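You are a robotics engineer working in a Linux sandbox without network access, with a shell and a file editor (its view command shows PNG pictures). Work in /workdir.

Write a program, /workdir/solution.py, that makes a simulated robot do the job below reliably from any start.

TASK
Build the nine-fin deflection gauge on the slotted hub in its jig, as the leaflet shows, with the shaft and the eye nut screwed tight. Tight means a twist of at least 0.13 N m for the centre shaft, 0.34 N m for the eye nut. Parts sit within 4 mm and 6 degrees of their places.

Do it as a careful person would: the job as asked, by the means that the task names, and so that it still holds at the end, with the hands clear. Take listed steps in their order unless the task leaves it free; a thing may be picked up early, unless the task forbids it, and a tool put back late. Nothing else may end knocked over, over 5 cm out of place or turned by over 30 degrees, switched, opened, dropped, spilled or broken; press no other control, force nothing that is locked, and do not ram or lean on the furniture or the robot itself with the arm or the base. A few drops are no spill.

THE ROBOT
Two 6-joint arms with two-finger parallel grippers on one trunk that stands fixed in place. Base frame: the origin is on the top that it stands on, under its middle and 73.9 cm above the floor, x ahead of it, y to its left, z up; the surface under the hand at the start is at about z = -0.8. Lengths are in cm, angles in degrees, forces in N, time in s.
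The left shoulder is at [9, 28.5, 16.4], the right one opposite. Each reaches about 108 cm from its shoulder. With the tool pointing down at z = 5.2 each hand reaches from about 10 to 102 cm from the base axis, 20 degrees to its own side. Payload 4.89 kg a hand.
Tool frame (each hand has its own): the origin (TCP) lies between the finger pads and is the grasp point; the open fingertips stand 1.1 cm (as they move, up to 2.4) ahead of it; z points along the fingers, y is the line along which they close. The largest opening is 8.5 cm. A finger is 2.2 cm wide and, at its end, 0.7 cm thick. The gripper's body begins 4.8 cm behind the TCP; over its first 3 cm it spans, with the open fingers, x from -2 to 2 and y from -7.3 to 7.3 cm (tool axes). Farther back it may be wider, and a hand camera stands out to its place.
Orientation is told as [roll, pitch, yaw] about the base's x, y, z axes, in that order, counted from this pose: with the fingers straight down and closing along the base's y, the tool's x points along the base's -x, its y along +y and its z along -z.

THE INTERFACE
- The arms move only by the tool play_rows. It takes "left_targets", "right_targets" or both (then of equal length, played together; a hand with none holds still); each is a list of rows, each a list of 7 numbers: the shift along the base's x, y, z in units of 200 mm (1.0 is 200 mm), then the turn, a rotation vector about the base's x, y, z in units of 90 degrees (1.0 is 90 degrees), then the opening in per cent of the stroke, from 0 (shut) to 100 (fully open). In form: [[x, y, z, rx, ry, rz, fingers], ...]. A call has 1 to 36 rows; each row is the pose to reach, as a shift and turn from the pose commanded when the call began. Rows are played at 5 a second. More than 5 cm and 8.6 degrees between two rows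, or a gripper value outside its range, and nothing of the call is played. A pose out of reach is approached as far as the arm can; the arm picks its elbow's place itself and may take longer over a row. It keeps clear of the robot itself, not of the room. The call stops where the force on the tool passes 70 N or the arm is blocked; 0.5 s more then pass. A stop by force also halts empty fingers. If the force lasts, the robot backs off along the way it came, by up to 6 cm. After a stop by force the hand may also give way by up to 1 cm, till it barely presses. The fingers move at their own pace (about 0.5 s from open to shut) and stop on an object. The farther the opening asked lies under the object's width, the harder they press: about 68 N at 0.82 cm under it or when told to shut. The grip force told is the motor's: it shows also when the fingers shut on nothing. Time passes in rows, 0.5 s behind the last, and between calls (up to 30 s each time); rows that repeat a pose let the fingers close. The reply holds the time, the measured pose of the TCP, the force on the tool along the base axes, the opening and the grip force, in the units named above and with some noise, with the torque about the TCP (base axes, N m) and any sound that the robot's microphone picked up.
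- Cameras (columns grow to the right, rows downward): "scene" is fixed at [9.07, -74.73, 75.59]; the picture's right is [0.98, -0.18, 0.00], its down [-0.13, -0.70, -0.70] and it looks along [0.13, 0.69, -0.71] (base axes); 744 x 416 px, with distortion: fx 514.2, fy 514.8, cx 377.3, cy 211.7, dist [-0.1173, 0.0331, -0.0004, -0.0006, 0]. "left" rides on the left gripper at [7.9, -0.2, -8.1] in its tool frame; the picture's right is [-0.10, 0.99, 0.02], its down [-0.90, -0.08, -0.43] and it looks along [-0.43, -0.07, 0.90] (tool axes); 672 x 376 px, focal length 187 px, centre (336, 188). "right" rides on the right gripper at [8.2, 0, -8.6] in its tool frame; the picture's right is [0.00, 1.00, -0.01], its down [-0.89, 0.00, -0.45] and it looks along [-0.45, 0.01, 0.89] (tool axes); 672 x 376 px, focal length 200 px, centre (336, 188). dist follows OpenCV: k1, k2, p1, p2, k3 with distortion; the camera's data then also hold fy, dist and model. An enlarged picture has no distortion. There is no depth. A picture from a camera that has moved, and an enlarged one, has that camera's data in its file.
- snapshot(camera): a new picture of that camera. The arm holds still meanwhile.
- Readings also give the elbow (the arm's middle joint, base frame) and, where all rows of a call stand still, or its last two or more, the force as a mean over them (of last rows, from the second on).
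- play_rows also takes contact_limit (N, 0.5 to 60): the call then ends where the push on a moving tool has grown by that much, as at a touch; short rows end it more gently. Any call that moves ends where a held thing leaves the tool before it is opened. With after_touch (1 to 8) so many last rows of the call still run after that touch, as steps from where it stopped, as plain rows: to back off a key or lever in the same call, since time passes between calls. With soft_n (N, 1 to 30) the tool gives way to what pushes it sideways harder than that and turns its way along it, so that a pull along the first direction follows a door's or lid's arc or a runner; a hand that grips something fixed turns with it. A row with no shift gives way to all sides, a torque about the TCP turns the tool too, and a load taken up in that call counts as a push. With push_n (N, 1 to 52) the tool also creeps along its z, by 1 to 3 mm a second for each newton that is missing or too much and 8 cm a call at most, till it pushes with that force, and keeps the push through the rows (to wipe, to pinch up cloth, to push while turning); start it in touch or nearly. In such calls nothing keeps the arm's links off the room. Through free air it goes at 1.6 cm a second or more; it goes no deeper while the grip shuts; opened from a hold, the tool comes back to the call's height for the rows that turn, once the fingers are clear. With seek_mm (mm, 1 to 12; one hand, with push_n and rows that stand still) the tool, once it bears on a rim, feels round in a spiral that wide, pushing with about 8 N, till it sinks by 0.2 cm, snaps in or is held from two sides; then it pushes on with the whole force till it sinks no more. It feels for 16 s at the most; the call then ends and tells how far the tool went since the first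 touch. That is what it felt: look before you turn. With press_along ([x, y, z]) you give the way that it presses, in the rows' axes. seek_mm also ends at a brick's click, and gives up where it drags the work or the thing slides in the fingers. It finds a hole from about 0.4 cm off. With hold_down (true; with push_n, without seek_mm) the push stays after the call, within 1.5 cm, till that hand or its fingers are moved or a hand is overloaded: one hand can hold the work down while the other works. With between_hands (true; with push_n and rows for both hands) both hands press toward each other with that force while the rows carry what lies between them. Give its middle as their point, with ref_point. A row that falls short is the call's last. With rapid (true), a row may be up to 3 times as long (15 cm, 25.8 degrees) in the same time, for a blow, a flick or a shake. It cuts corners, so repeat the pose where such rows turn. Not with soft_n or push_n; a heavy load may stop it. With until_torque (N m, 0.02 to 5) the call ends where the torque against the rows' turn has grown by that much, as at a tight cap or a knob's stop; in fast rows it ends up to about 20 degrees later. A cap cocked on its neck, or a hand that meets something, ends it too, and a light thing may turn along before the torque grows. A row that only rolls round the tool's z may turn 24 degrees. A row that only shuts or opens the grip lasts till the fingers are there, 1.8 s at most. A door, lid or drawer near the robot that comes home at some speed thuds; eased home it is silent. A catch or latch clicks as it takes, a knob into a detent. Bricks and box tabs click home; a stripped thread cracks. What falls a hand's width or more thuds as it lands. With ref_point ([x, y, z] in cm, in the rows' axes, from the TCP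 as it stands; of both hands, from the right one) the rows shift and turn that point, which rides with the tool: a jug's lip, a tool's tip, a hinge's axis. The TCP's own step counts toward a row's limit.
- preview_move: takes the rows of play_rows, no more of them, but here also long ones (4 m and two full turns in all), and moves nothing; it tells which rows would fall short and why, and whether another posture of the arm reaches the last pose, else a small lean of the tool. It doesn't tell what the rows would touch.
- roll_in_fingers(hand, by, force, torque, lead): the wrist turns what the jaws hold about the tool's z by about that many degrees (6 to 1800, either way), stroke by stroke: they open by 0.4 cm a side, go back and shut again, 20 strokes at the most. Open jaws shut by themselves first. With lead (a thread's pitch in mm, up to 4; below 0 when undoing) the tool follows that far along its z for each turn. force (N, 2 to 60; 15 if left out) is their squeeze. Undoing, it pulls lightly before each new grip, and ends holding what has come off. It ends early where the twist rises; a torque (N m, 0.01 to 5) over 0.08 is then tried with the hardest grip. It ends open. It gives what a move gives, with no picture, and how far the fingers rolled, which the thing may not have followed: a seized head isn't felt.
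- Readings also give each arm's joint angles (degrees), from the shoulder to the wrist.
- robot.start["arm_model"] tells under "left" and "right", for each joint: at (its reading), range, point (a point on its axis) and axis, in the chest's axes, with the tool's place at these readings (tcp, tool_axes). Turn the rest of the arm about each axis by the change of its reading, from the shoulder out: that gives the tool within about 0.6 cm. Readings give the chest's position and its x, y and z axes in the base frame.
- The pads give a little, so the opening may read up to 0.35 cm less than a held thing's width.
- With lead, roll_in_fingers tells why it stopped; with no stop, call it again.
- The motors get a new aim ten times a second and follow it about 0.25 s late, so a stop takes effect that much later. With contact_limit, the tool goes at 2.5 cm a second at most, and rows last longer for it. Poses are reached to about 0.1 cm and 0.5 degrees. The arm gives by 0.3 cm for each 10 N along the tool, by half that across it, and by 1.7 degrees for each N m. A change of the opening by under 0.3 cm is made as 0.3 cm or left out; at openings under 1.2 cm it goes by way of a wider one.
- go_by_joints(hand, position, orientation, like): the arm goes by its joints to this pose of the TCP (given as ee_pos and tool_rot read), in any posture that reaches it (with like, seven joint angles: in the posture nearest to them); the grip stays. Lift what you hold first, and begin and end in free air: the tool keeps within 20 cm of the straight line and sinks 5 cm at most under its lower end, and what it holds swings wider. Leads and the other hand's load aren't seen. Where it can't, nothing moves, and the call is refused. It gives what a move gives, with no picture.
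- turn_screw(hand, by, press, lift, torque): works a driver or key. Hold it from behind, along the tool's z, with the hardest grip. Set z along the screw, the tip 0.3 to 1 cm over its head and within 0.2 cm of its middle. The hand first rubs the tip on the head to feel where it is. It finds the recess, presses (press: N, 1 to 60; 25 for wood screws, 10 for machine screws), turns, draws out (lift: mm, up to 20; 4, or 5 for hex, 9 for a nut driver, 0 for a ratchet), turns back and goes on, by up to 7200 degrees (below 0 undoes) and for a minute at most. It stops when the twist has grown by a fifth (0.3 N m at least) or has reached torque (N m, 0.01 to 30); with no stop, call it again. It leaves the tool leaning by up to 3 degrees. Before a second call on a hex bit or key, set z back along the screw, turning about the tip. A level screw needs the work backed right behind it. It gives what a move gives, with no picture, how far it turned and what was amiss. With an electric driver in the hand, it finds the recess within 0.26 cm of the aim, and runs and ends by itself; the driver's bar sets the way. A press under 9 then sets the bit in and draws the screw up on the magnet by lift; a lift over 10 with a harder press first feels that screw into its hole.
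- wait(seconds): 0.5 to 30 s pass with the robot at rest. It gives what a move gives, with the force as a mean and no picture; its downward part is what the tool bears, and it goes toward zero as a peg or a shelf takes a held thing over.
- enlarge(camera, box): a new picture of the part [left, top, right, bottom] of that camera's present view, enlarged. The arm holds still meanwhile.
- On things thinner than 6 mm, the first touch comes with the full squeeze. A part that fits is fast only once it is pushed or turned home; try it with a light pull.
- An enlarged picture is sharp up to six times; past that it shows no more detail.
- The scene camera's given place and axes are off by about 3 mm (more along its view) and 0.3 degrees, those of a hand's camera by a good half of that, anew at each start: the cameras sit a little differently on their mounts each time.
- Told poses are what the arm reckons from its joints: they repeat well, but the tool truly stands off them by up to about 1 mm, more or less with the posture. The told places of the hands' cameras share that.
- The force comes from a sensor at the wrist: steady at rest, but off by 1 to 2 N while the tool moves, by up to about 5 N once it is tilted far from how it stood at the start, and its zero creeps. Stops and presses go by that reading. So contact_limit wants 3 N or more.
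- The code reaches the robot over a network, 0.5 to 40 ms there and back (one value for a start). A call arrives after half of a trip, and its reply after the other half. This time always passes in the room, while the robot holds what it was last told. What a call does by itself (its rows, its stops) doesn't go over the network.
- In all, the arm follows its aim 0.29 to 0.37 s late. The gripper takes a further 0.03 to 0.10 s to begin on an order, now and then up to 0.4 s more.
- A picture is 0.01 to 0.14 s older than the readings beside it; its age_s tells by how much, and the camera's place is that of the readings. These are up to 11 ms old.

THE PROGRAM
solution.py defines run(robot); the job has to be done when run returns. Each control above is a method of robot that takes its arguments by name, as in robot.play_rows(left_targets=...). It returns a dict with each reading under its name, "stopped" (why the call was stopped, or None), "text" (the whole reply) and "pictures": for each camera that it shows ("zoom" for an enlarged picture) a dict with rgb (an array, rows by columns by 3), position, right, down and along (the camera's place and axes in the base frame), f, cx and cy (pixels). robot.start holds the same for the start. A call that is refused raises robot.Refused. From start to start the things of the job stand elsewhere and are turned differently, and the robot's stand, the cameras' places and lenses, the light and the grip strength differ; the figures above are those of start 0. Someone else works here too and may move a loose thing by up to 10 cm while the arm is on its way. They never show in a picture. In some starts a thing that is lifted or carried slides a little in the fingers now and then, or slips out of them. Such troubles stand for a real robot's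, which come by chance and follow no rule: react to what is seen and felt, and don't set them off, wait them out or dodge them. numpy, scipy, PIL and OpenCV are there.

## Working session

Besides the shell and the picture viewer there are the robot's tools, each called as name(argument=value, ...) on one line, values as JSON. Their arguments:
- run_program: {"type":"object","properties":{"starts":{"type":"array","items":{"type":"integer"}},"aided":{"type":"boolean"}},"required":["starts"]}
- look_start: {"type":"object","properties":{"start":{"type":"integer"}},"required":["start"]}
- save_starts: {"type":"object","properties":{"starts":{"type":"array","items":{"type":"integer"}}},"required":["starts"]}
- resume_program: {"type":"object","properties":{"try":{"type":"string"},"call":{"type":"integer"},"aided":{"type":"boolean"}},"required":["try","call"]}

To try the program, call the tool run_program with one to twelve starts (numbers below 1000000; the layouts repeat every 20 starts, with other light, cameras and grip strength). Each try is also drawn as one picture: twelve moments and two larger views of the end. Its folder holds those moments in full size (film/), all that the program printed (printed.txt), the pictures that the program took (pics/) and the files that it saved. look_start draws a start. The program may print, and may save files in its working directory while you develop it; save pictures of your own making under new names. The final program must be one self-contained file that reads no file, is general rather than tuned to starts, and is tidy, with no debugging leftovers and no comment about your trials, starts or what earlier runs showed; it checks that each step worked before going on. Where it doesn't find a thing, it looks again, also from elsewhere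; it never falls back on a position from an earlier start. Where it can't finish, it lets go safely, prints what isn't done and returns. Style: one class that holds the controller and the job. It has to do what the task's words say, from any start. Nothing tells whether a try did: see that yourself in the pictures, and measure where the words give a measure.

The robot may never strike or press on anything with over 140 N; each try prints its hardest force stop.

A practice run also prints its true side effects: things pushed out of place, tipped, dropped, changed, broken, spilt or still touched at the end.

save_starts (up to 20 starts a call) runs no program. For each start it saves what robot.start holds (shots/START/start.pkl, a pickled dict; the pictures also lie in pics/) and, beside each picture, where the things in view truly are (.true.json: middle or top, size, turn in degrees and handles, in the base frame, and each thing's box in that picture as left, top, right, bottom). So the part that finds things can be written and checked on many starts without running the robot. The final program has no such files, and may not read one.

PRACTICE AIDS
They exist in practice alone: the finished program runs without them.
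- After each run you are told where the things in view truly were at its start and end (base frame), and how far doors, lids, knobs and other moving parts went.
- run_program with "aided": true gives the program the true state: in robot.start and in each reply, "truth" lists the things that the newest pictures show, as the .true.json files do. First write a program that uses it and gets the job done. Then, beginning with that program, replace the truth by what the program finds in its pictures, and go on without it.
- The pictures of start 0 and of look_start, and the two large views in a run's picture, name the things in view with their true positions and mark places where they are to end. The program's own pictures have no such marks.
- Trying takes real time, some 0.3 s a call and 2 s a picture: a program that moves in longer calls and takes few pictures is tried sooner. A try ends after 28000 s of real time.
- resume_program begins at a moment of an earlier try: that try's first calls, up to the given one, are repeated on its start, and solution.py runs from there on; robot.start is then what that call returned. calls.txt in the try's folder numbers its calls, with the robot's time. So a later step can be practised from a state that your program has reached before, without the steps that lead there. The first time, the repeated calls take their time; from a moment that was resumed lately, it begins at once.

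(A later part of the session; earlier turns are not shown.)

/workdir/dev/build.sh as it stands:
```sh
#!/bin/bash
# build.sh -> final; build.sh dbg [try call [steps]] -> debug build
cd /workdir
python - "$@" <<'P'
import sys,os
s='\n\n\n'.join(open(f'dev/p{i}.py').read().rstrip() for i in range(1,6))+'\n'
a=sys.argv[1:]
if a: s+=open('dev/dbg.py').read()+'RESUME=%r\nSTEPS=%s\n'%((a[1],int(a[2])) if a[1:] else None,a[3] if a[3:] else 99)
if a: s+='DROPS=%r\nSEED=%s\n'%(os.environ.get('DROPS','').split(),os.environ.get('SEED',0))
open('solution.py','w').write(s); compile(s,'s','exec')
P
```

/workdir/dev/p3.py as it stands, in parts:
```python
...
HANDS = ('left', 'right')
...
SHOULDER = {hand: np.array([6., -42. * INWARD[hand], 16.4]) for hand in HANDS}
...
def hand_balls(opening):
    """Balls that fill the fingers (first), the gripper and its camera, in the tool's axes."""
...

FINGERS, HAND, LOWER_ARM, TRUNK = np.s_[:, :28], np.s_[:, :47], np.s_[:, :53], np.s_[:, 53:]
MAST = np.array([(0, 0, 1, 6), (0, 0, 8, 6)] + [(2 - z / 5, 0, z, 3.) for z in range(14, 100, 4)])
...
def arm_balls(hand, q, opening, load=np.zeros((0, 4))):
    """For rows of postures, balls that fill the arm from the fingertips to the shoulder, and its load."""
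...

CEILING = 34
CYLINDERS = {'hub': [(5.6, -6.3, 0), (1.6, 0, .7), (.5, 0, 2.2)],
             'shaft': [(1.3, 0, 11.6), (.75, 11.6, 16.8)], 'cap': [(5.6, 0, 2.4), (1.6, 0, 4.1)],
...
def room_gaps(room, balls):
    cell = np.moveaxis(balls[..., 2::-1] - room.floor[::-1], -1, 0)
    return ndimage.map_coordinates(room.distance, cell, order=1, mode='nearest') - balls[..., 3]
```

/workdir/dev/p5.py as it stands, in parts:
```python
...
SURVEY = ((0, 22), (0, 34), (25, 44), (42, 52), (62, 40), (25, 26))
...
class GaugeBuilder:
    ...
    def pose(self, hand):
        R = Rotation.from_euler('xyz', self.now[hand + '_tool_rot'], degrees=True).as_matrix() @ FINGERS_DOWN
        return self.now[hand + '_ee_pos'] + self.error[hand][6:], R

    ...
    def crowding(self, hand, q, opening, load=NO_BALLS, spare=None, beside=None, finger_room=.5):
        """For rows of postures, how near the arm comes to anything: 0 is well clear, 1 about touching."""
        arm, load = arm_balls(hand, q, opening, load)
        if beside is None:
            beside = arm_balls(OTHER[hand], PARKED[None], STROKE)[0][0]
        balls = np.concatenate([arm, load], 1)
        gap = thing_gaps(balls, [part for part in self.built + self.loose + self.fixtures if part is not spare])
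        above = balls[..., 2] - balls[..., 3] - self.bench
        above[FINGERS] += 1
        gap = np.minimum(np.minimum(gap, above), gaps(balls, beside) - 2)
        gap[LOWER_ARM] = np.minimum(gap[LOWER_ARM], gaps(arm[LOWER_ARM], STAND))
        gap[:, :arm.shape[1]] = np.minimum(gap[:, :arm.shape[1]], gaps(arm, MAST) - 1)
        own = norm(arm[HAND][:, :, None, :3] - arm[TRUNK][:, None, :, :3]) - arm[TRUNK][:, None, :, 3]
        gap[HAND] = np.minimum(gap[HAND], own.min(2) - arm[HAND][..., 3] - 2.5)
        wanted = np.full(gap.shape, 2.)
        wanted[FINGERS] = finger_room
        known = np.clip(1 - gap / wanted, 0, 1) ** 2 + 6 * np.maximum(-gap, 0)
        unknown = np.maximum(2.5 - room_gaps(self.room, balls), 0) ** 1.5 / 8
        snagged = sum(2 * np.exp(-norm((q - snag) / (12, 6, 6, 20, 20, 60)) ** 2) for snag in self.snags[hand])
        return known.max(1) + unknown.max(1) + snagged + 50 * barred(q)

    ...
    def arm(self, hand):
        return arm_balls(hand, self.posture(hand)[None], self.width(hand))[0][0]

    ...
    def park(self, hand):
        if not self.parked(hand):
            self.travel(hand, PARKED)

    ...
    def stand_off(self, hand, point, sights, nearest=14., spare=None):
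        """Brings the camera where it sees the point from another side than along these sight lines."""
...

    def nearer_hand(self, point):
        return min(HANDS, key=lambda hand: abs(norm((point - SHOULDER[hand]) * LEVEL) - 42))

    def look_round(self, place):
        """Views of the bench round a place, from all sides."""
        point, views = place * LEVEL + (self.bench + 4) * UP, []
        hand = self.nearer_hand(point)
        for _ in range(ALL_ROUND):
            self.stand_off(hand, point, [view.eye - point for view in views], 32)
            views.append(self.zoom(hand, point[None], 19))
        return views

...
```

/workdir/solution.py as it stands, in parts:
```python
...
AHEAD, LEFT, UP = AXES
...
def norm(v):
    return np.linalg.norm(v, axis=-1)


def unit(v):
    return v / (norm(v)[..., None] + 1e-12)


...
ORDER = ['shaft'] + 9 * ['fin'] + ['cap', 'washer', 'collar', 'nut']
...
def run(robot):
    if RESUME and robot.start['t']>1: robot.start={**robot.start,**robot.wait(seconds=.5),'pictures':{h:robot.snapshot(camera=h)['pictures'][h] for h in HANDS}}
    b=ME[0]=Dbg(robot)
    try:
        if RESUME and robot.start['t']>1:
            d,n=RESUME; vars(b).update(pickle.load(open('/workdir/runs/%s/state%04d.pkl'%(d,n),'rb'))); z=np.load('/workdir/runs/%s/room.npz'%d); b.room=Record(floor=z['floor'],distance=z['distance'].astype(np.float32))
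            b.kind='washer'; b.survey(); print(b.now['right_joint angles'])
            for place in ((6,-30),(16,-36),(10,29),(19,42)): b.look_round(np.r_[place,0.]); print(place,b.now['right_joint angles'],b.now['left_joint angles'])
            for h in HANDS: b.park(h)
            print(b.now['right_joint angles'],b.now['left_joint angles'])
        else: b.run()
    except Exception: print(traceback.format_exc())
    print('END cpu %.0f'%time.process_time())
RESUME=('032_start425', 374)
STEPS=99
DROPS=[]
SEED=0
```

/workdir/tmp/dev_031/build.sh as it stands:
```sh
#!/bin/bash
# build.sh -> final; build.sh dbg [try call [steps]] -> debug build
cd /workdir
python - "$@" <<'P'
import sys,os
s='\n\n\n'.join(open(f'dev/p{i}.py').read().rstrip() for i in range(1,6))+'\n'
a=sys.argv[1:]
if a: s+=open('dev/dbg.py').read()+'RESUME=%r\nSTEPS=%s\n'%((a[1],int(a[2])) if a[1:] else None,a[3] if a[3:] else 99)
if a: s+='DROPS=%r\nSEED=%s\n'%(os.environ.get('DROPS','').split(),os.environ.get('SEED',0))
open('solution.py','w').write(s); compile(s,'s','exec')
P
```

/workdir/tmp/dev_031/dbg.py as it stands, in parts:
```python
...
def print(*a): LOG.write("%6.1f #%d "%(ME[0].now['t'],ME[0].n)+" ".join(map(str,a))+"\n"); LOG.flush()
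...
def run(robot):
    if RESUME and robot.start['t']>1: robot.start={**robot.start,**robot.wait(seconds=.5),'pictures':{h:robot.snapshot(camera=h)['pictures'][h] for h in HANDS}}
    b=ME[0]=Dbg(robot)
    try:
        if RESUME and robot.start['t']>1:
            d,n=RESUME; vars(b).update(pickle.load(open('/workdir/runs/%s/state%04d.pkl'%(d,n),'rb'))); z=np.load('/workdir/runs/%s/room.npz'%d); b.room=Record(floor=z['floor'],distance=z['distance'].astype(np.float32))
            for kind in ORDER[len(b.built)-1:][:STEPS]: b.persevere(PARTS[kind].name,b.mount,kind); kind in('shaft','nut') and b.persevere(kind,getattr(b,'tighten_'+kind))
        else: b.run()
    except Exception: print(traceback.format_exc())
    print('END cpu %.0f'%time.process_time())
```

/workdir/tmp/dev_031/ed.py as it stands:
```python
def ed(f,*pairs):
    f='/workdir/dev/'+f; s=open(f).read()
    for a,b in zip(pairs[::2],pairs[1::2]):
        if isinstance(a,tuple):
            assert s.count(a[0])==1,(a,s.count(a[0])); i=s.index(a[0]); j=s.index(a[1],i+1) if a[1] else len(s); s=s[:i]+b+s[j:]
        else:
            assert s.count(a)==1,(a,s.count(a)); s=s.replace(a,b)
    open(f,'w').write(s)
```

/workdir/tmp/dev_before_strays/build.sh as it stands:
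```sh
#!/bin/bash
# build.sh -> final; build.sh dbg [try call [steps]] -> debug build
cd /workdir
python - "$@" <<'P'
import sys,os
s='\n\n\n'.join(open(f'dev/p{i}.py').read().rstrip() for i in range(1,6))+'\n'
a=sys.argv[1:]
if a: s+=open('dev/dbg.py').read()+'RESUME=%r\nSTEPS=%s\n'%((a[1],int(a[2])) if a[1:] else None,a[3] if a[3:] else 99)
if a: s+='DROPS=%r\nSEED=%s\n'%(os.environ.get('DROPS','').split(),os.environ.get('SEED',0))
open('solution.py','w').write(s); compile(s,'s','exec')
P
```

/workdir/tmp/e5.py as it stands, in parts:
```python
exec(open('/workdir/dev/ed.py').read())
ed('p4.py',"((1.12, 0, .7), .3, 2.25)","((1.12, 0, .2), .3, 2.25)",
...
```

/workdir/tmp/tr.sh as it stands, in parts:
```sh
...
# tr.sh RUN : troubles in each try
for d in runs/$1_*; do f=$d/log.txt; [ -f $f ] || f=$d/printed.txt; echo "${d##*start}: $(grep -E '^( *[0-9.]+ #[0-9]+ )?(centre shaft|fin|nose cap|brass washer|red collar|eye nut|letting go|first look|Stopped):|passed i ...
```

View /workdir/tmp/a.png

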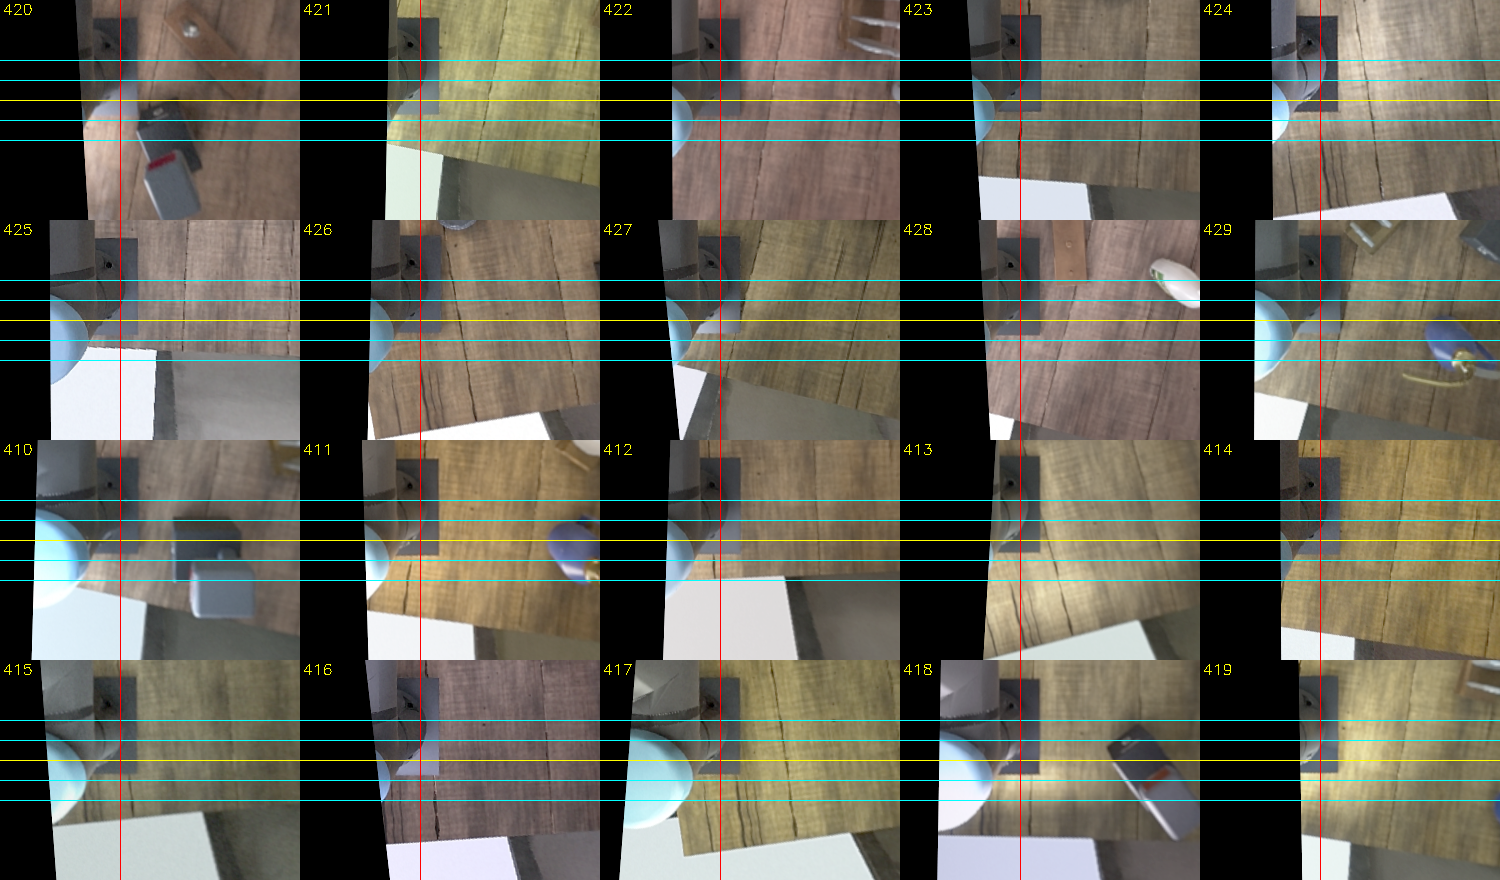

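```bash
cd /workdir && export OMP_NUM_THREADS=1 && python - <<'P'
exec(open('/workdir/dev/ed.py').read())
ed('p3.py','CEILING = 34\n','CEILING, ELBOW_ROOM = 34, 66\n')
ed('p5.py',
'''        unknown = np.maximum(2.5 - room_gaps(self.room, balls), 0) ** 1.5 / 8
''','''        free = room_gaps(self.room, balls)
        free[TRUNK] = np.minimum(free[TRUNK], ELBOW_ROOM - abs(balls[TRUNK][..., 1]) - balls[TRUNK][..., 3])
        unknown = np.maximum(2.5 - free, 0) ** 1.5 / 8
''')
P
cat > tmp/w5.py <<'P'
import glob,re,sys,pickle,json,os
exec('\n'.join(open(f'/workdir/dev/p{i}.py').read() for i in range(1,6)))
np.set_printoptions(precision=1,suppress=True,linewidth=200)
num=lambda s:np.array([float(x) for x in re.findall(r'-?\d+\.?\d*',s)])
A=arm_balls('left',np.array([[-52,23,35,11,9,-37.]]),8.5)[0][0]; print(len(A),len(hand_balls(8.5))); print([(i,)+tuple(A[i].round().tolist()) for i in range(43,len(A))])
out=lambda h,q:(lambda b:(abs(b[:,1])+b[:,3]).max())(arm_balls(h,q[None],8.5)[0][0][47:])
R=set()
for f in glob.glob('/workdir/runs/0[23]*/log.txt'):
    for m in re.finditer(r'plan (\w+) cost (\S+) \[(.*?)\]',open(f).read()): R.add((round(out(m[1],num(m[3]))),m[1],f[23:26],' '.join(m[3].split()[:3])))
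print(sorted(R)[::-1][:10]); print([r for r in sorted(R)[::-1] if r[1]=='left'][:5])
print([round(out('left',np.array([-a,s,40,0,0,0.]))) for a,s in SURVEY])
P
python tmp/w5.py
```

```text
63 43
[(43, 7.0, 19.0, 59.0, 4.0), (44, 4.0, 23.0, 60.0, 5.0), (45, 9.0, 28.0, 60.0, 5.0), (46, 15.0, 32.0, 60.0, 5.0), (47, 11.0, 36.0, 59.0, 4.0), (48, 7.0, 40.0, 58.0, 4.0), (49, 4.0, 44.0, 56.0, 4.0), (50, 1.0, 49.0, 55.0, 4.0), (51, -3.0, 53.0, 54.0, 4.0), (52, -6.0, 57.0, 52.0, 4.0), (53, -11.0, 60.0, 51.0, 6.0), (54, -21.0, 53.0, 51.0, 6.0), (55, -7.0, 37.0, 22.0, 5.0), (56, -10.0, 40.0, 28.0, 5.0), (57, -13.0, 43.0, 34.0, 5.0), (58, -15.0, 47.0, 39.0, 5.0), (59, -18.0, 50.0, 45.0, 5.0), (60, 1.0, 38.0, 16.0, 6.0), (61, -3.0, 35.0, 16.0, 6.0), (62, -6.0, 32.0, 16.0, 6.0)]
[(69, 'left', '129', '34. 54. 1.'), (64, 'left', '129', '29. 51. 12.'), (64, 'left', '128', '171. 24. 2.'), (63, 'right', '429', '61. 27. 14.'), (63, 'right', '409', '61. 27. 14.'), (63, 'right', '169', '61. 27. 14.'), (63, 'right', '129', '61. 27. 14.'), (63, 'left', '122', '160. 23. 2.'), (63, 'left', '120', '20. 62. 2.'), (62, 'right', '425', '73. 21. 2.')]
[(69, 'left', '129', '34. 54. 1.'), (64, 'left', '129', '29. 51. 12.'), (64, 'left', '128', '171. 24. 2.'), (63, 'left', '122', '160. 23. 2.'), (63, 'left', '120', '20. 62. 2.')]
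[46, 46, 48, 44, 54, 55]
```

```bash
cd /workdir && python - <<'P'
exec(open('/workdir/dev/ed.py').read())
ed('p3.py','FINGERS, HAND, LOWER_ARM, TRUNK = np.s_[:, :28], np.s_[:, :47], np.s_[:, :53], np.s_[:, 53:]',
'FINGERS, HAND, LOWER_ARM, ELBOW, TRUNK = np.s_[:, :28], np.s_[:, :47], np.s_[:, :53], np.s_[:, 53:55], np.s_[:, 53:]')
ed('p5.py',
'''        free[TRUNK] = np.minimum(free[TRUNK], ELBOW_ROOM - abs(balls[TRUNK][..., 1]) - balls[TRUNK][..., 3])
''','''        free[ELBOW] = np.minimum(free[ELBOW], ELBOW_ROOM - abs(arm[ELBOW][..., 1]) - arm[ELBOW][..., 3])
''',
('    def nearer_hand','    def look_round'),'',
'hand = self.nearer_hand(point)','hand = min(HANDS, key=lambda hand: norm(point - SHOULDER[hand]))')
P
grep -n nearer_hand dev/p?.py dev/dbg.py
dev/build.sh dbg 032_start425 374; python - <<'P'
s=open('/workdir/solution.py').read()
i=s.index("            for kind in ORDER[len(b.built)-1:]"); j=s.index("\n",i)
s=s[:i]+'''            b.kind='washer'
            for side in (1,-1):
              for place in ((10,29),(19,42),(3,26),(16,32),(-4,20),(22,50),(8,10),(40,52)):
                point=np.r_[place,0.]*(1,side,1); hand='left' if side>0 else 'right'
                for near,n,z in ((32,5,4),(14,3,1)):
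                    sights=[]; Q=[]
                    for k in range(n):
                        try: b.stand_off(hand,point+z*UP,sights,near)
                        except (RuntimeError,robot.Refused) as e: print('TROUBLE',e); continue
                        p,R=b.pose(hand); sights.append(p+R@b.camera[hand].eye-point-z*UP); Q.append(b.now[hand+'_elbow'][1])
                    print(hand,place,near,'elbow %.0f'%np.abs(Q).max(),'spread %.0f'%np.degrees(norm(unit(np.array(sights))[:,None]-unit(np.array(sights))).max()))
            for h in HANDS: b.park(h)'''+s[j:]
open('/workdir/solution.py','w').write(s); compile(s,'s','exec')
P
```

```text
(no output)
```

resume_program(try="032_start425", call=374)

```text
start 425: the program ran to its end; ended at 1242 s after 148 calls; force stops 0; side effects: none; picture: runs/039_start425/film.png
truly, at the start (base frame, cm): gauge fin middle [37.5, -38.8, 7.2], turned -4.0 degrees; gauge fin middle [37.8, -35.0, 7.2], turned -4.0 degrees; gauge fin middle [38.0, -31.2, 7.2], turned -4.0 degrees; gauge fin middle [38.3, -27.4, 7.2], turned -4.0 degrees; gauge fin middle [38.6, -23.5, 7.2], turned -4.0 degrees; gauge fin middle [19.2, -33.2, 7.2], turned -153.0 degrees; gauge fin middle [21.0, -36.7, 7.2], turned -153.0 degrees; gauge fin middle [22.7, -40.1, 7.2], turned -153.0 degrees; gauge fin middle [24.4, -43.5, 7.2], turned -153.0 degrees; nose cap middle [18.9, 12.3, 1.7], turned 95.0 degrees; brass washer middle [4.0, -25.8, 0.0], turned 125.0 degrees; red collar middle [45.3, -39.5, 0.2], turned 48.0 degrees; centre shaft middle [47.9, 2.1, 8.8], turned -87.0 degrees; eye nut middle [13.2, -18.4, 0.7], turned -83.0 degrees; bar code scanner middle [55.8, 18.1, 8.2], turned -79.0 degrees; parts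 board middle [45.6, 7.6, 1.0], turned 112.0 degrees
truly, at the end (base frame, cm): gauge fin middle [32.4, -8.6, 10.7], turned -19.0 degrees; gauge fin middle [24.2, -7.2, 10.7], turned -179.0 degrees; gauge fin middle [25.3, -4.5, 10.7], turned 141.0 degrees; gauge fin middle [30.6, -10.8, 10.7], turned -59.0 degrees; gauge fin middle [25.3, -10.0, 10.7], turned -140.0 degrees; gauge fin middle [27.8, -11.4, 10.7], turned -100.0 degrees; gauge fin middle [32.5, -5.7, 10.7], turned 20.0 degrees; nose cap middle [28.5, -7.2, 17.8], turned 76.0 degrees; brass washer middle [4.0, -25.8, 0.0], turned 125.0 degrees; red collar middle [45.3, -39.5, 0.2], turned 48.0 degrees; centre shaft middle [28.5, -7.2, 14.3], turned -56.0 degrees; eye nut middle [13.2, -18.4, 0.7], turned -83.0 degrees
truly, parts that move: alcohol spray trigger turns from 0 (shut) to 20 (open) degrees: -0 at the start, -0 to -0 on the way, -0 at the end
```

```bash
cd /workdir && d=$(ls -d runs/* | tail -1); grep go_by $d/calls.txt; grep -vE "truth|slowly" $d/log.txt | sed -E 's/^ *[0-9.]+ //; s/ +/ /g' | cut -c1-200 | head -60
```

```text
#380 left (10, 29) 32 elbow 56 spread 10
#383 left (10, 29) 14 elbow 58 spread 0
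#388 left (19, 42) 32 elbow 52 spread 8
#391 left (19, 42) 14 elbow 34 spread 0
#396 left (3, 26) 32 elbow 59 spread 10
#399 left (3, 26) 14 elbow 49 spread 0
#405 left (16, 32) 32 elbow 57 spread 8
#408 left (16, 32) 14 elbow 43 spread 0
#413 left (-4, 20) 32 elbow 59 spread 5
#416 left (-4, 20) 14 elbow 59 spread 0
#421 left (22, 50) 32 elbow 29 spread 0
#424 left (22, 50) 14 elbow 23 spread 0
#430 left (8, 10) 32 elbow 59 spread 21
#434 left (8, 10) 14 elbow 56 spread 36
#440 left (40, 52) 32 elbow 40 spread 9
#443 left (40, 52) 14 elbow 37 spread 0
#449 right (10, 29) 32 elbow 56 spread 9
#452 right (10, 29) 14 elbow 57 spread 0
#458 right (19, 42) 32 elbow 52 spread 9
#461 right (19, 42) 14 elbow 34 spread 0
#466 right (3, 26) 32 elbow 59 spread 10
#469 right (3, 26) 14 elbow 49 spread 0
#474 right (16, 32) 32 elbow 57 spread 9
#477 right (16, 32) 14 elbow 45 spread 10
#483 right (-4, 20) 32 elbow 58 spread 12
#486 right (-4, 20) 14 elbow 58 spread 9
#492 right (22, 50) 32 elbow 28 spread 19
#497 right (22, 50) 14 elbow 23 spread 16
#504 right (8, 10) 32 elbow 59 spread 22
#508 right (8, 10) 14 elbow 59 spread 28
#514 right (40, 52) 32 elbow 32 spread 22
#518 right (40, 52) 14 elbow 34 spread 34
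#519 END cpu 12
```

```bash
cd /workdir && dev/build.sh dbg && awk 'length>120 {print FILENAME":"FNR}' dev/p?.py; tail -4 solution.py; rm -rf runs/01[0-9]_*/pics runs/02[0-4]_*/pics
```

```text
RESUME=None
STEPS=99
DROPS=[]
SEED=0
```

run_program(starts=[105,430,431,432,433,434,435,436,437,438,439])

```text
start 105: the program ran to its end; ended at 1147 s after 525 calls; force stops 0; side effects: none; picture: runs/040_start105/film.png
truly, at the start (base frame, cm): gauge fin middle [37.5, -38.8, 7.2], turned -4.0 degrees; gauge fin middle [37.8, -35.0, 7.2], turned -4.0 degrees; gauge fin middle [38.0, -31.2, 7.2], turned -4.0 degrees; gauge fin middle [38.3, -27.4, 7.2], turned -4.0 degrees; gauge fin middle [38.6, -23.5, 7.2], turned -4.0 degrees; gauge fin middle [19.2, -33.2, 7.2], turned -153.0 degrees; gauge fin middle [21.0, -36.7, 7.2], turned -153.0 degrees; gauge fin middle [22.7, -40.1, 7.2], turned -153.0 degrees; gauge fin middle [24.4, -43.5, 7.2], turned -153.0 degrees; nose cap middle [18.9, 12.3, 1.7], turned 95.0 degrees; brass washer middle [4.0, -25.8, 0.0], turned 125.0 degrees; red collar middle [45.3, -39.5, 0.2], turned 48.0 degrees; centre shaft middle [47.9, 2.1, 8.8], turned -87.0 degrees; eye nut middle [13.5, -18.3, 0.7], turned -83.0 degrees; slotted hub middle [28.5, -7.2, 4.3], turned -87.0 degrees; parts board middle [45.6, 7.6, 1.0], turned 112.0 degrees
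truly, at the end (base frame, cm): gauge fin middle [32.4, -8.5, 10.7], turned -19.0 degrees; gauge fin middle [24.3, -7.1, 10.7], turned -179.0 degrees; gauge fin middle [27.7, -3.0, 10.7], turned 101.0 degrees; gauge fin middle [25.3, -4.4, 10.7], turned 141.0 degrees; gauge fin middle [30.6, -10.7, 10.7], turned -60.0 degrees; gauge fin middle [25.3, -9.9, 10.7], turned -139.0 degrees; gauge fin middle [27.8, -11.3, 10.7], turned -100.0 degrees; gauge fin middle [32.5, -5.6, 10.7], turned 21.0 degrees; gauge fin middle [30.6, -3.5, 10.7], turned 60.0 degrees; nose cap middle [28.5, -7.1, 17.8], turned 76.0 degrees; brass washer middle [28.4, -7.1, 19.9], turned -171.0 degrees; red collar middle [28.4, -7.1, 20.6], turned 108.0 degrees; centre shaft middle [28.5, -7.1, 14.3], turned -63.0 degrees; eye nut middle [28.5, -7.1, 23.8], turned -112.0 degrees

start 430: the program ran to its end; ended at 1099 s after 515 calls; force stops 0; side effects: none; picture: runs/040_start430/film.png
truly, at the start (base frame, cm): gauge fin middle [45.3, 32.7, 6.9], turned 168.0 degrees; gauge fin middle [44.4, 28.6, 6.9], turned 168.0 degrees; gauge fin middle [43.6, 24.5, 6.9], turned 168.0 degrees; gauge fin middle [42.7, 20.4, 6.9], turned 168.0 degrees; gauge fin middle [41.8, 16.3, 6.9], turned 168.0 degrees; gauge fin middle [47.0, -14.2, 6.9], turned -175.0 degrees; gauge fin middle [47.4, -18.4, 6.9], turned -175.0 degrees; gauge fin middle [47.7, -22.6, 6.9], turned -175.0 degrees; gauge fin middle [48.1, -26.7, 6.9], turned -175.0 degrees; brass washer middle [53.1, -2.5, -0.7], turned 158.0 degrees; red collar middle [58.6, -8.5, -0.5], turned -170.0 degrees; centre shaft middle [27.6, -27.1, 8.5], turned -5.0 degrees; eye nut middle [25.9, -15.2, 0.1], turned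 -32.0 degrees; alcohol spray trigger middle [57.1, 43.8, 17.2], turned to -0.0 degrees (shut 0.0, open 20.0); alcohol spray middle [59.4, 46.1, 10.4], turned 44.0 degrees; fin holder middle [44.9, 24.2, 0.4], turned -102.0 degrees
truly, at the end (base frame, cm): gauge fin middle [36.0, -4.0, 10.5], turned -170.0 degrees; gauge fin middle [36.6, -0.9, 10.5], turned 150.0 degrees; gauge fin middle [39.0, 1.1, 10.5], turned 110.0 degrees; gauge fin middle [42.1, 1.1, 10.5], turned 69.0 degrees; gauge fin middle [44.5, -0.9, 10.5], turned 30.0 degrees; gauge fin middle [43.4, -6.7, 10.5], turned -50.0 degrees; gauge fin middle [45.1, -4.0, 10.5], turned -10.0 degrees; gauge fin middle [40.5, -7.8, 10.5], turned -90.0 degrees; gauge fin middle [37.6, -6.7, 10.5], turned -130.0 degrees; nose cap middle [40.6, -3.2, 18.0], turned -64.0 degrees; brass washer middle [40.6, -3.2, 20.2], turned -173.0 degrees; red collar middle [40.6, -3.2, 20.9], turned 179.0 degrees; centre shaft middle [40.5, -3.2, 14.3], turned 154.0 degrees; eye nut middle [40.5, -3.2, 24.3], turned -18.0 degrees
truly, parts that move: alcohol spray trigger turns from 0 (shut) to 20 (open) degrees: -0 at the start, -0 to -0 on the way, -0 at the end

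start 431: the program ran to its end; ended at 1184 s after 592 calls; force stops 0; side effects: gm nut is still touched; picture: runs/040_start431/film.png
truly, at the start (base frame, cm): gauge fin middle [42.4, 29.8, 7.8], turned -145.0 degrees; gauge fin middle [44.8, 26.4, 7.8], turned -145.0 degrees; gauge fin middle [47.2, 23.0, 7.8], turned -145.0 degrees; gauge fin middle [49.6, 19.5, 7.8], turned -145.0 degrees; gauge fin middle [52.0, 16.1, 7.8], turned -145.0 degrees; gauge fin middle [54.4, -15.6, 7.8], turned 173.0 degrees; gauge fin middle [53.9, -19.7, 7.8], turned 173.0 degrees; gauge fin middle [53.4, -23.9, 7.8], turned 173.0 degrees; gauge fin middle [52.9, -28.0, 7.8], turned 173.0 degrees; nose cap middle [27.1, 0.4, 1.8], turned -5.0 degrees; brass washer middle [45.5, -17.0, 0.0], turned -71.0 degrees; red collar middle [26.5, -14.9, 0.2], turned -172.0 degrees; centre shaft middle [35.8, -16.9, 9.5], turned 50.0 degrees; eye nut middle [37.6, -44.9, 0.8], turned -33.0 degrees; fin holder middle [55.1, -22.0, 1.1], turned -97.0 degrees; slotted hub middle [41.9, -0.7, 4.6], turned -82.0 degrees
truly, at the end (base frame, cm): gauge fin middle [37.3, -1.2, 11.5], turned -174.0 degrees; gauge fin middle [38.0, 1.9, 11.5], turned 147.0 degrees; gauge fin middle [40.6, 3.7, 11.5], turned 107.0 degrees; gauge fin middle [43.7, 3.6, 11.5], turned 67.0 degrees; gauge fin middle [46.0, 1.4, 11.5], turned 27.0 degrees; gauge fin middle [44.6, -4.5, 11.5], turned -54.0 degrees; gauge fin middle [46.4, -1.7, 11.5], turned -13.0 degrees; gauge fin middle [41.6, -5.2, 11.5], turned -94.0 degrees; gauge fin middle [38.8, -4.0, 11.5], turned -134.0 degrees; nose cap middle [41.8, -0.7, 19.2], turned 22.0 degrees; brass washer middle [41.9, -0.6, 21.5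], turned -45.0 degrees; red collar middle [41.9, -0.7, 22.3], turned 174.0 degrees; centre shaft middle [41.9, -0.7, 15.5], turned -172.0 degrees; eye nut middle [16.1, 28.6, 70.2], turned -180.0 degrees

start 432: the program ran to its end; ended at 1663 s after 937 calls; force stops 0; side effects: none; picture: runs/040_start432/film.png
truly, at the start (base frame, cm): gauge fin middle [28.9, 24.4, 6.8], turned 179.0 degrees; gauge fin middle [28.9, 20.6, 6.8], turned 179.0 degrees; gauge fin middle [28.8, 16.8, 6.8], turned 179.0 degrees; gauge fin middle [28.7, 13.0, 6.8], turned 179.0 degrees; gauge fin middle [28.6, 9.1, 6.8], turned 179.0 degrees; gauge fin middle [39.9, -24.1, 6.8], turned 174.0 degrees; gauge fin middle [39.5, -27.9, 6.8], turned 174.0 degrees; gauge fin middle [39.0, -31.7, 6.8], turned 174.0 degrees; gauge fin middle [38.6, -35.5, 6.8], turned 174.0 degrees; nose cap middle [13.0, 7.7, 1.4], turned 167.0 degrees; brass washer middle [31.1, -18.4, -0.2], turned 175.0 degrees; red collar middle [39.6, -2.4, 0.0], turned -92.0 degrees; centre shaft middle [16.2, -14.2, 8.3], turned -78.0 degrees; eye nut middle [1.3, -24.5, 0.9], turned -147.0 degrees; leaflet middle [57.1, -34.0, 12.4], turned -94.0 degrees; fin holder middle [40.5, -30.0, 0.8], turned -96.0 degrees
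truly, at the end (base frame, cm): gauge fin middle [25.7, -6.0, 10.1], turned 177.0 degrees; gauge fin middle [26.8, -3.4, 10.1], turned 137.0 degrees; gauge fin middle [29.4, -2.1, 10.1], turned 97.0 degrees; gauge fin middle [33.9, -5.0, 10.1], turned 17.0 degrees; gauge fin middle [32.1, -2.7, 10.1], turned 57.0 degrees; gauge fin middle [31.8, -10.0, 10.1], turned -63.0 degrees; gauge fin middle [28.9, -10.3, 10.1], turned -103.0 degrees; gauge fin middle [26.6, -8.8, 10.1], turned -143.0 degrees; nose cap middle [29.9, -6.3, 17.0], turned -176.0 degrees; red collar middle [29.9, -6.2, 19.7], turned -155.0 degrees; centre shaft middle [29.9, -6.3, 13.6], turned 66.0 degrees; eye nut middle [1.3, -24.5, 0.9], turned -147.0 degrees

start 433: the program ran to its end; ended at 1091 s after 520 calls; force stops 0; side effects: none; picture: runs/040_start433/film.png
truly, at the start (base frame, cm): gauge fin middle [40.3, 23.3, 7.0], turned -140.0 degrees; gauge fin middle [42.8, 20.3, 7.0], turned -140.0 degrees; gauge fin middle [45.4, 17.3, 7.0], turned -140.0 degrees; gauge fin middle [47.9, 14.3, 7.0], turned -140.0 degrees; gauge fin middle [50.4, 11.3, 7.0], turned -140.0 degrees; gauge fin middle [34.9, -14.9, 7.0], turned 155.0 degrees; gauge fin middle [33.2, -18.4, 7.0], turned 155.0 degrees; gauge fin middle [31.6, -22.0, 7.0], turned 155.0 degrees; gauge fin middle [29.9, -25.5, 7.0], turned 155.0 degrees; nose cap middle [14.4, 23.7, 1.2], turned -3.0 degrees; brass washer middle [15.9, 0.6, -0.5], turned -19.0 degrees; red collar middle [39.3, 0.6, -0.3], turned -91.0 degrees; centre shaft middle [17.4, -17.6, 8.6], turned 157.0 degrees; eye nut middle [27.2, -32.2, 0.2], turned 15.0 degrees; bar code scanner middle [62.0, 25.5, 7.8], turned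 161.0 degrees; leaflet middle [48.9, -36.2, 12.1], turned -104.0 degrees
truly, at the end (base frame, cm): gauge fin middle [24.4, 0.2, 10.5], turned -157.0 degrees; gauge fin middle [26.0, 5.6, 10.5], turned 124.0 degrees; gauge fin middle [31.5, 5.0, 10.5], turned 44.0 degrees; gauge fin middle [28.8, 6.3, 10.5], turned 84.0 degrees; gauge fin middle [24.2, 3.2, 10.5], turned 164.0 degrees; gauge fin middle [31.8, -0.6, 10.5], turned -36.0 degrees; gauge fin middle [29.3, -2.3, 10.5], turned -76.0 degrees; gauge fin middle [32.7, 2.2, 10.5], turned 4.0 degrees; gauge fin middle [26.5, -1.9, 10.5], turned -116.0 degrees; nose cap middle [28.3, 2.0, 17.9], turned -1.0 degrees; brass washer middle [28.3, 2.0, 20.1], turned -17.0 degrees; red collar middle [28.3, 2.0, 20.8], turned -49.0 degrees; centre shaft middle [28.3, 2.0, 14.3], turned 61.0 degrees; eye nut middle [28.3, 2.0, 24.1], turned 5.0 degrees

start 434: the program ran to its end; ended at 1085 s after 516 calls; force stops 0; side effects: none; picture: runs/040_start434/film.png
truly, at the start (base frame, cm): gauge fin middle [51.5, 32.1, 7.0], turned 155.0 degrees; gauge fin middle [49.9, 28.6, 7.0], turned 155.0 degrees; gauge fin middle [48.3, 25.2, 7.0], turned 155.0 degrees; gauge fin middle [46.7, 21.7, 7.0], turned 155.0 degrees; gauge fin middle [45.1, 18.3, 7.0], turned 155.0 degrees; gauge fin middle [45.4, -5.4, 7.0], turned -178.0 degrees; gauge fin middle [45.5, -9.2, 7.0], turned -178.0 degrees; gauge fin middle [45.6, -13.0, 7.0], turned -178.0 degrees; gauge fin middle [45.7, -16.8, 7.0], turned -178.0 degrees; nose cap middle [17.3, 21.1, 1.5], turned -133.0 degrees; brass washer middle [25.5, -17.1, -0.2], turned 104.0 degrees; red collar middle [45.3, 2.9, 0.0], turned 148.0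 degrees; centre shaft middle [25.5, -5.9, 8.6], turned -16.0 degrees; eye nut middle [20.8, -25.8, 1.1], turned 22.0 degrees; alcohol spray trigger middle [63.0, 41.5, 16.9], turned to -0.0 degrees (shut 0.0, open 20.0); alcohol spray middle [60.2, 41.1, 10.4], turned -171.0 degrees
truly, at the end (base frame, cm): gauge fin middle [29.9, 7.6, 10.5], turned -173.0 degrees; gauge fin middle [30.6, 10.5, 10.5], turned 146.0 degrees; gauge fin middle [32.9, 12.1, 10.5], turned 106.0 degrees; gauge fin middle [38.2, 7.1, 10.5], turned -14.0 degrees; gauge fin middle [37.9, 10.0, 10.5], turned 27.0 degrees; gauge fin middle [35.8, 12.0, 10.5], turned 66.0 degrees; gauge fin middle [36.7, 4.7, 10.5], turned -53.0 degrees; gauge fin middle [33.9, 3.9, 10.5], turned -93.0 degrees; gauge fin middle [31.2, 5.0, 10.5], turned -133.0 degrees; nose cap middle [34.1, 8.1, 17.7], turned -147.0 degrees; brass washer middle [34.1, 8.1, 19.8], turned 129.0 degrees; red collar middle [34.1, 8.1, 20.5], turned 133.0 degrees; centre shaft middle [34.1, 8.1, 14.2], turned 40.0 degrees; eye nut middle [34.1, 8.1, 23.7], turned 155.0 degrees
truly, parts that move: alcohol spray trigger turns from 0 (shut) to 20 (open) degrees: -0 at the start, -0 to -0 on the way, -0 at the end

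start 435: the program ran to its end; ended at 1235 s after 598 calls; force stops 0; side effects: none; picture: runs/040_start435/film.png
truly, at the start (base frame, cm): gauge fin middle [32.2, -38.7, 6.4], turned -13.0 degrees; gauge fin middle [33.1, -35.0, 6.4], turned -13.0 degrees; gauge fin middle [34.0, -31.3, 6.4], turned -13.0 degrees; gauge fin middle [34.8, -27.6, 6.4], turned -13.0 degrees; gauge fin middle [35.7, -23.9, 6.4], turned -13.0 degrees; gauge fin middle [46.9, 11.7, 6.4], turned -56.0 degrees; gauge fin middle [50.1, 13.8, 6.4], turned -56.0 degrees; gauge fin middle [53.2, 15.9, 6.4], turned -56.0 degrees; gauge fin middle [56.4, 18.0, 6.4], turned -56.0 degrees; nose cap middle [16.2, 7.4, 1.1], turned -172.0 degrees; brass washer middle [40.2, 6.8, -0.4], turned 173.0 degrees; red collar middle [14.3, -1.9, -0.3], turned 31.0 degrees; centre shaft middle [15.9, -22.1, 7.9], turned 96.0 degrees; eye nut middle [23.1, -6.5, 0.2], turned 58.0 degrees; alcohol spray middle [25.8, -52.3, 10.2], turned 115.0 degrees; fin holder middle [32.7, -31.0, 0.5], turned 77.0 degrees
truly, at the end (base frame, cm): gauge fin middle [27.5, -5.0, 9.7], turned -148.0 degrees; gauge fin middle [29.8, -6.8, 9.7], turned -108.0 degrees; gauge fin middle [30.9, 1.4, 9.7], turned 93.0 degrees; gauge fin middle [26.9, -2.3, 9.7], turned 172.0 degrees; gauge fin middle [28.3, 0.3, 9.7], turned 132.0 degrees; gauge fin middle [33.7, 0.5, 9.7], turned 52.0 degrees; gauge fin middle [35.2, -1.9, 9.7], turned 12.0 degrees; gauge fin middle [34.9, -4.8, 9.7], turned -28.0 degrees; gauge fin middle [32.7, -6.7, 9.7], turned -68.0 degrees; nose cap middle [31.1, -2.8, 16.5], turned -160.0 degrees; brass washer middle [31.1, -2.8, 18.6], turned 145.0 degrees; red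 collar middle [31.1, -2.8, 19.2], turned 43.0 degrees; centre shaft middle [31.1, -2.8, 13.2], turned -92.0 degrees; eye nut middle [31.1, -2.8, 22.3], turned -90.0 degrees
truly, parts that move: alcohol spray trigger turns from 0 (shut) to 20 (open) degrees: -0 at the start, -0 to -0 on the way, -0 at the end

start 436: the program ran to its end; ended at 1168 s after 543 calls; force stops 0; side effects: none; picture: runs/040_start436/film.png
truly, at the start (base frame, cm): gauge fin middle [36.9, 25.1, 7.8], turned -172.0 degrees; gauge fin middle [37.5, 21.0, 7.8], turned -172.0 degrees; gauge fin middle [38.1, 16.9, 7.8], turned -172.0 degrees; gauge fin middle [38.7, 12.8, 7.8], turned -172.0 degrees; gauge fin middle [39.3, 8.6, 7.8], turned -172.0 degrees; gauge fin middle [21.2, -33.4, 7.8], turned 15.0 degrees; gauge fin middle [20.1, -29.3, 7.8], turned 15.0 degrees; gauge fin middle [19.1, -25.3, 7.8], turned 15.0 degrees; gauge fin middle [18.0, -21.3, 7.8], turned 15.0 degrees; nose cap middle [16.9, 1.9, 1.7], turned -137.0 degrees; brass washer middle [50.5, -0.5, -0.2], turned -32.0 degrees; red collar middle [50.8, -39.7, 0.0], turned 78.0 degrees; centre shaft middle [37.6, -37.0, 9.6], turned -18.0 degrees; eye nut middle [13.2, -11.8, 0.5], turned 161.0 degrees; leaflet middle [65.9, -34.8, 13.1], turned -94.0 degrees; slotted hub middle [35.2, -4.2, 4.5], turned -94.0 degrees
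truly, at the end (base frame, cm): gauge fin middle [30.7, -3.7, 11.7], turned 174.0 degrees; gauge fin middle [39.3, -6.2, 11.7], turned -26.0 degrees; gauge fin middle [34.8, 0.4, 11.7], turned 94.0 degrees; gauge fin middle [39.7, -3.1, 11.7], turned 14.0 degrees; gauge fin middle [37.9, -0.5, 11.7], turned 54.0 degrees; gauge fin middle [31.4, -6.8, 11.7], turned -146.0 degrees; gauge fin middle [33.9, -8.6, 11.7], turned -106.0 degrees; gauge fin middle [32.0, -0.9, 11.7], turned 134.0 degrees; gauge fin middle [37.1, -8.4, 11.7], turned -65.0 degrees; nose cap middle [35.2, -4.2, 19.6], turned -163.0 degrees; brass washer middle [35.2, -4.2, 22.0], turned -58.0 degrees; red collar middle [35.2, -4.2, 22.7], turned 133.0 degrees; centre shaft middle [35.2, -4.2, 15.7], turned 151.0 degrees; eye nut middle [35.2, -4.2, 26.3], turned -47.0 degrees

start 437: the program ran to its end; ended at 1231 s after 578 calls; force stops 0; side effects: none; picture: runs/040_start437/film.png
truly, at the start (base frame, cm): gauge fin middle [50.4, 27.8, 8.3], turned 164.0 degrees; gauge fin middle [49.2, 23.7, 8.3], turned 164.0 degrees; gauge fin middle [48.0, 19.6, 8.3], turned 164.0 degrees; gauge fin middle [46.9, 15.6, 8.3], turned 164.0 degrees; gauge fin middle [45.7, 11.5, 8.3], turned 164.0 degrees; gauge fin middle [46.5, -19.2, 8.3], turned 171.0 degrees; gauge fin middle [45.8, -23.4, 8.3], turned 171.0 degrees; gauge fin middle [45.1, -27.6, 8.3], turned 171.0 degrees; gauge fin middle [44.4, -31.8, 8.3], turned 171.0 degrees; nose cap middle [63.6, -1.3, 1.4], turned -83.0 degrees; brass washer middle [22.2, -52.3, -0.7], turned -57.0 degrees; red collar middle [23.0, -27.1, -0.4], turned -82.0 degrees; centre shaft middle [36.3, -20.9, 10.2], turned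 165.0 degrees; eye nut middle [35.1, -44.4, 0.1], turned -107.0 degrees; fin holder middle [49.4, 19.3, 0.6], turned -106.0 degrees; leaflet middle [64.9, -47.8, 14.9], turned -86.0 degrees
truly, at the end (base frame, cm): gauge fin middle [37.3, -5.5, 12.6], turned 170.0 degrees; gauge fin middle [38.9, -2.7, 12.6], turned 130.0 degrees; gauge fin middle [42.0, -1.6, 12.6], turned 90.0 degrees; gauge fin middle [45.0, -2.8, 12.6], turned 50.0 degrees; gauge fin middle [46.6, -5.5, 12.6], turned 10.0 degrees; gauge fin middle [46.0, -8.7, 12.6], turned -30.0 degrees; gauge fin middle [43.5, -10.7, 12.6], turned -70.0 degrees; gauge fin middle [40.3, -10.7, 12.6], turned -109.0 degrees; gauge fin middle [37.9, -8.7, 12.6], turned -150.0 degrees; nose cap middle [42.0, -6.3, 21.4], turned -74.0 degrees; brass washer middle [41.9, -6.3, 24.1], turned 38.0 degrees; red collar middle [41.9, -6.4, 24.9], turned -74.0 degrees; centre shaft middle [41.9, -6.3, 17.1], turned -137.0 degrees; eye nut middle [41.9, -6.3, 28.9], turned -120.0 degrees

start 438: the program ran to its end; ended at 1080 s after 522 calls; force stops 0; side effects: none; picture: runs/040_start438/film.png
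truly, at the start (base frame, cm): gauge fin middle [51.5, 31.7, 6.3], turned 160.0 degrees; gauge fin middle [50.1, 28.1, 6.3], turned 160.0 degrees; gauge fin middle [48.8, 24.4, 6.3], turned 160.0 degrees; gauge fin middle [47.4, 20.8, 6.3], turned 160.0 degrees; gauge fin middle [46.1, 17.1, 6.3], turned 160.0 degrees; gauge fin middle [30.3, -29.7, 6.3], turned 0.0 degrees; gauge fin middle [30.3, -25.8, 6.3], turned 0.0 degrees; gauge fin middle [30.3, -21.9, 6.3], turned 0.0 degrees; gauge fin middle [30.3, -18.0, 6.3], turned 0.0 degrees; nose cap middle [55.9, 5.6, 1.3], turned 159.0 degrees; brass washer middle [25.4, 2.0, -0.3], turned -97.0 degrees; red collar middle [43.9, -40.6, -0.1], turned -80.0 degrees; centre shaft middle [47.5, -30.5, 7.8], turned 4.0 degrees; eye nut middle [50.0, -7.3, 0.4], turned -38.0 degrees; leaflet middle [66.1, -27.4, 11.5], turned -91.0 degrees; fin holder middle [50.0, 24.0, 0.6], turned -110.0 degrees
truly, at the end (base frame, cm): gauge fin middle [34.4, -1.2, 9.5], turned -141.0 degrees; gauge fin middle [37.0, -2.6, 9.5], turned -101.0 degrees; gauge fin middle [37.0, 5.8, 9.5], turned 99.0 degrees; gauge fin middle [40.0, 5.3, 9.5], turned 59.0 degrees; gauge fin middle [41.8, 3.0, 9.5], turned 19.0 degrees; gauge fin middle [33.4, 1.6, 9.5], turned 179.0 degrees; gauge fin middle [34.5, 4.4, 9.5], turned 139.0 degrees; gauge fin middle [39.9, -2.2, 9.5], turned -61.0 degrees; gauge fin middle [41.7, 0.1, 9.5], turned -21.0 degrees; nose cap middle [37.7, 1.6, 16.1], turned 138.0 degrees; brass washer middle [37.7, 1.6, 18.0], turned -119.0 degrees; red collar middle [37.7, 1.6, 18.6], turned -62.0 degrees; centre shaft middle [37.7, 1.6, 12.9], turned -161.0 degrees; eye nut middle [37.7, 1.6, 21.6], turned -66.0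 degrees
truly, parts that move: alcohol spray trigger turns from 0 (shut) to 20 (open) degrees: -0 at the start, -0 to -0 on the way, -0 at the end

start 439: the program ran to its end; ended at 1160 s after 552 calls; force stops 0; side effects: none; picture: runs/040_start439/film.png
truly, at the start (base frame, cm): gauge fin middle [42.3, 34.0, 6.7], turned -165.0 degrees; gauge fin middle [43.3, 30.0, 6.7], turned -165.0 degrees; gauge fin middle [44.3, 26.0, 6.7], turned -165.0 degrees; gauge fin middle [45.4, 22.0, 6.7], turned -165.0 degrees; gauge fin middle [46.4, 18.0, 6.7], turned -165.0 degrees; gauge fin middle [48.3, -16.2, 6.7], turned -163.0 degrees; gauge fin middle [49.5, -20.2, 6.7], turned -163.0 degrees; gauge fin middle [50.7, -24.2, 6.7], turned -163.0 degrees; gauge fin middle [51.9, -28.2, 6.7], turned -163.0 degrees; nose cap middle [20.5, 2.1, 1.0], turned -44.0 degrees; brass washer middle [40.2, -15.0, -0.7], turned 24.0 degrees; red collar middle [52.2, -37.4, -0.5], turned -35.0 degrees; centre shaft middle [32.6, -19.5, 8.2], turned 146.0 degrees; eye nut middle [48.6, -7.3, 0.1], turned -34.0 degrees; alcohol spray trigger middle [70.2, 17.0, 17.1], turned to -0.0 degrees (shut 0.0, open 20.0); fin holder middle [45.7, 26.4, 0.4], turned -75.0 degrees
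truly, at the end (base frame, cm): gauge fin middle [32.8, 0.2, 10.1], turned -173.0 degrees; gauge fin middle [33.4, 3.3, 10.1], turned 147.0 degrees; gauge fin middle [35.9, 5.1, 10.1], turned 107.0 degrees; gauge fin middle [39.0, 4.9, 10.1], turned 67.0 degrees; gauge fin middle [41.3, 2.8, 10.1], turned 27.0 degrees; gauge fin middle [40.0, -3.0, 10.1], turned -53.0 degrees; gauge fin middle [41.7, -0.3, 10.1], turned -12.0 degrees; gauge fin middle [37.0, -3.9, 10.1], turned -93.0 degrees; gauge fin middle [34.1, -2.6, 10.1], turned -133.0 degrees; nose cap middle [37.3, 0.7, 17.4], turned -19.0 degrees; brass washer middle [37.3, 0.7, 19.5], turned 50.0 degrees; red collar middle [37.3, 0.7, 20.2], turned 30.0 degrees; centre shaft middle [37.2, 0.7, 13.9], turned -158.0 degrees; eye nut middle [37.2, 0.7, 23.5], turned 170.0 degrees
truly, parts that move: alcohol spray trigger turns from 0 (shut) to 20 (open) degrees: -0 at the start, -0 to -0 on the way, -0 at the end
```

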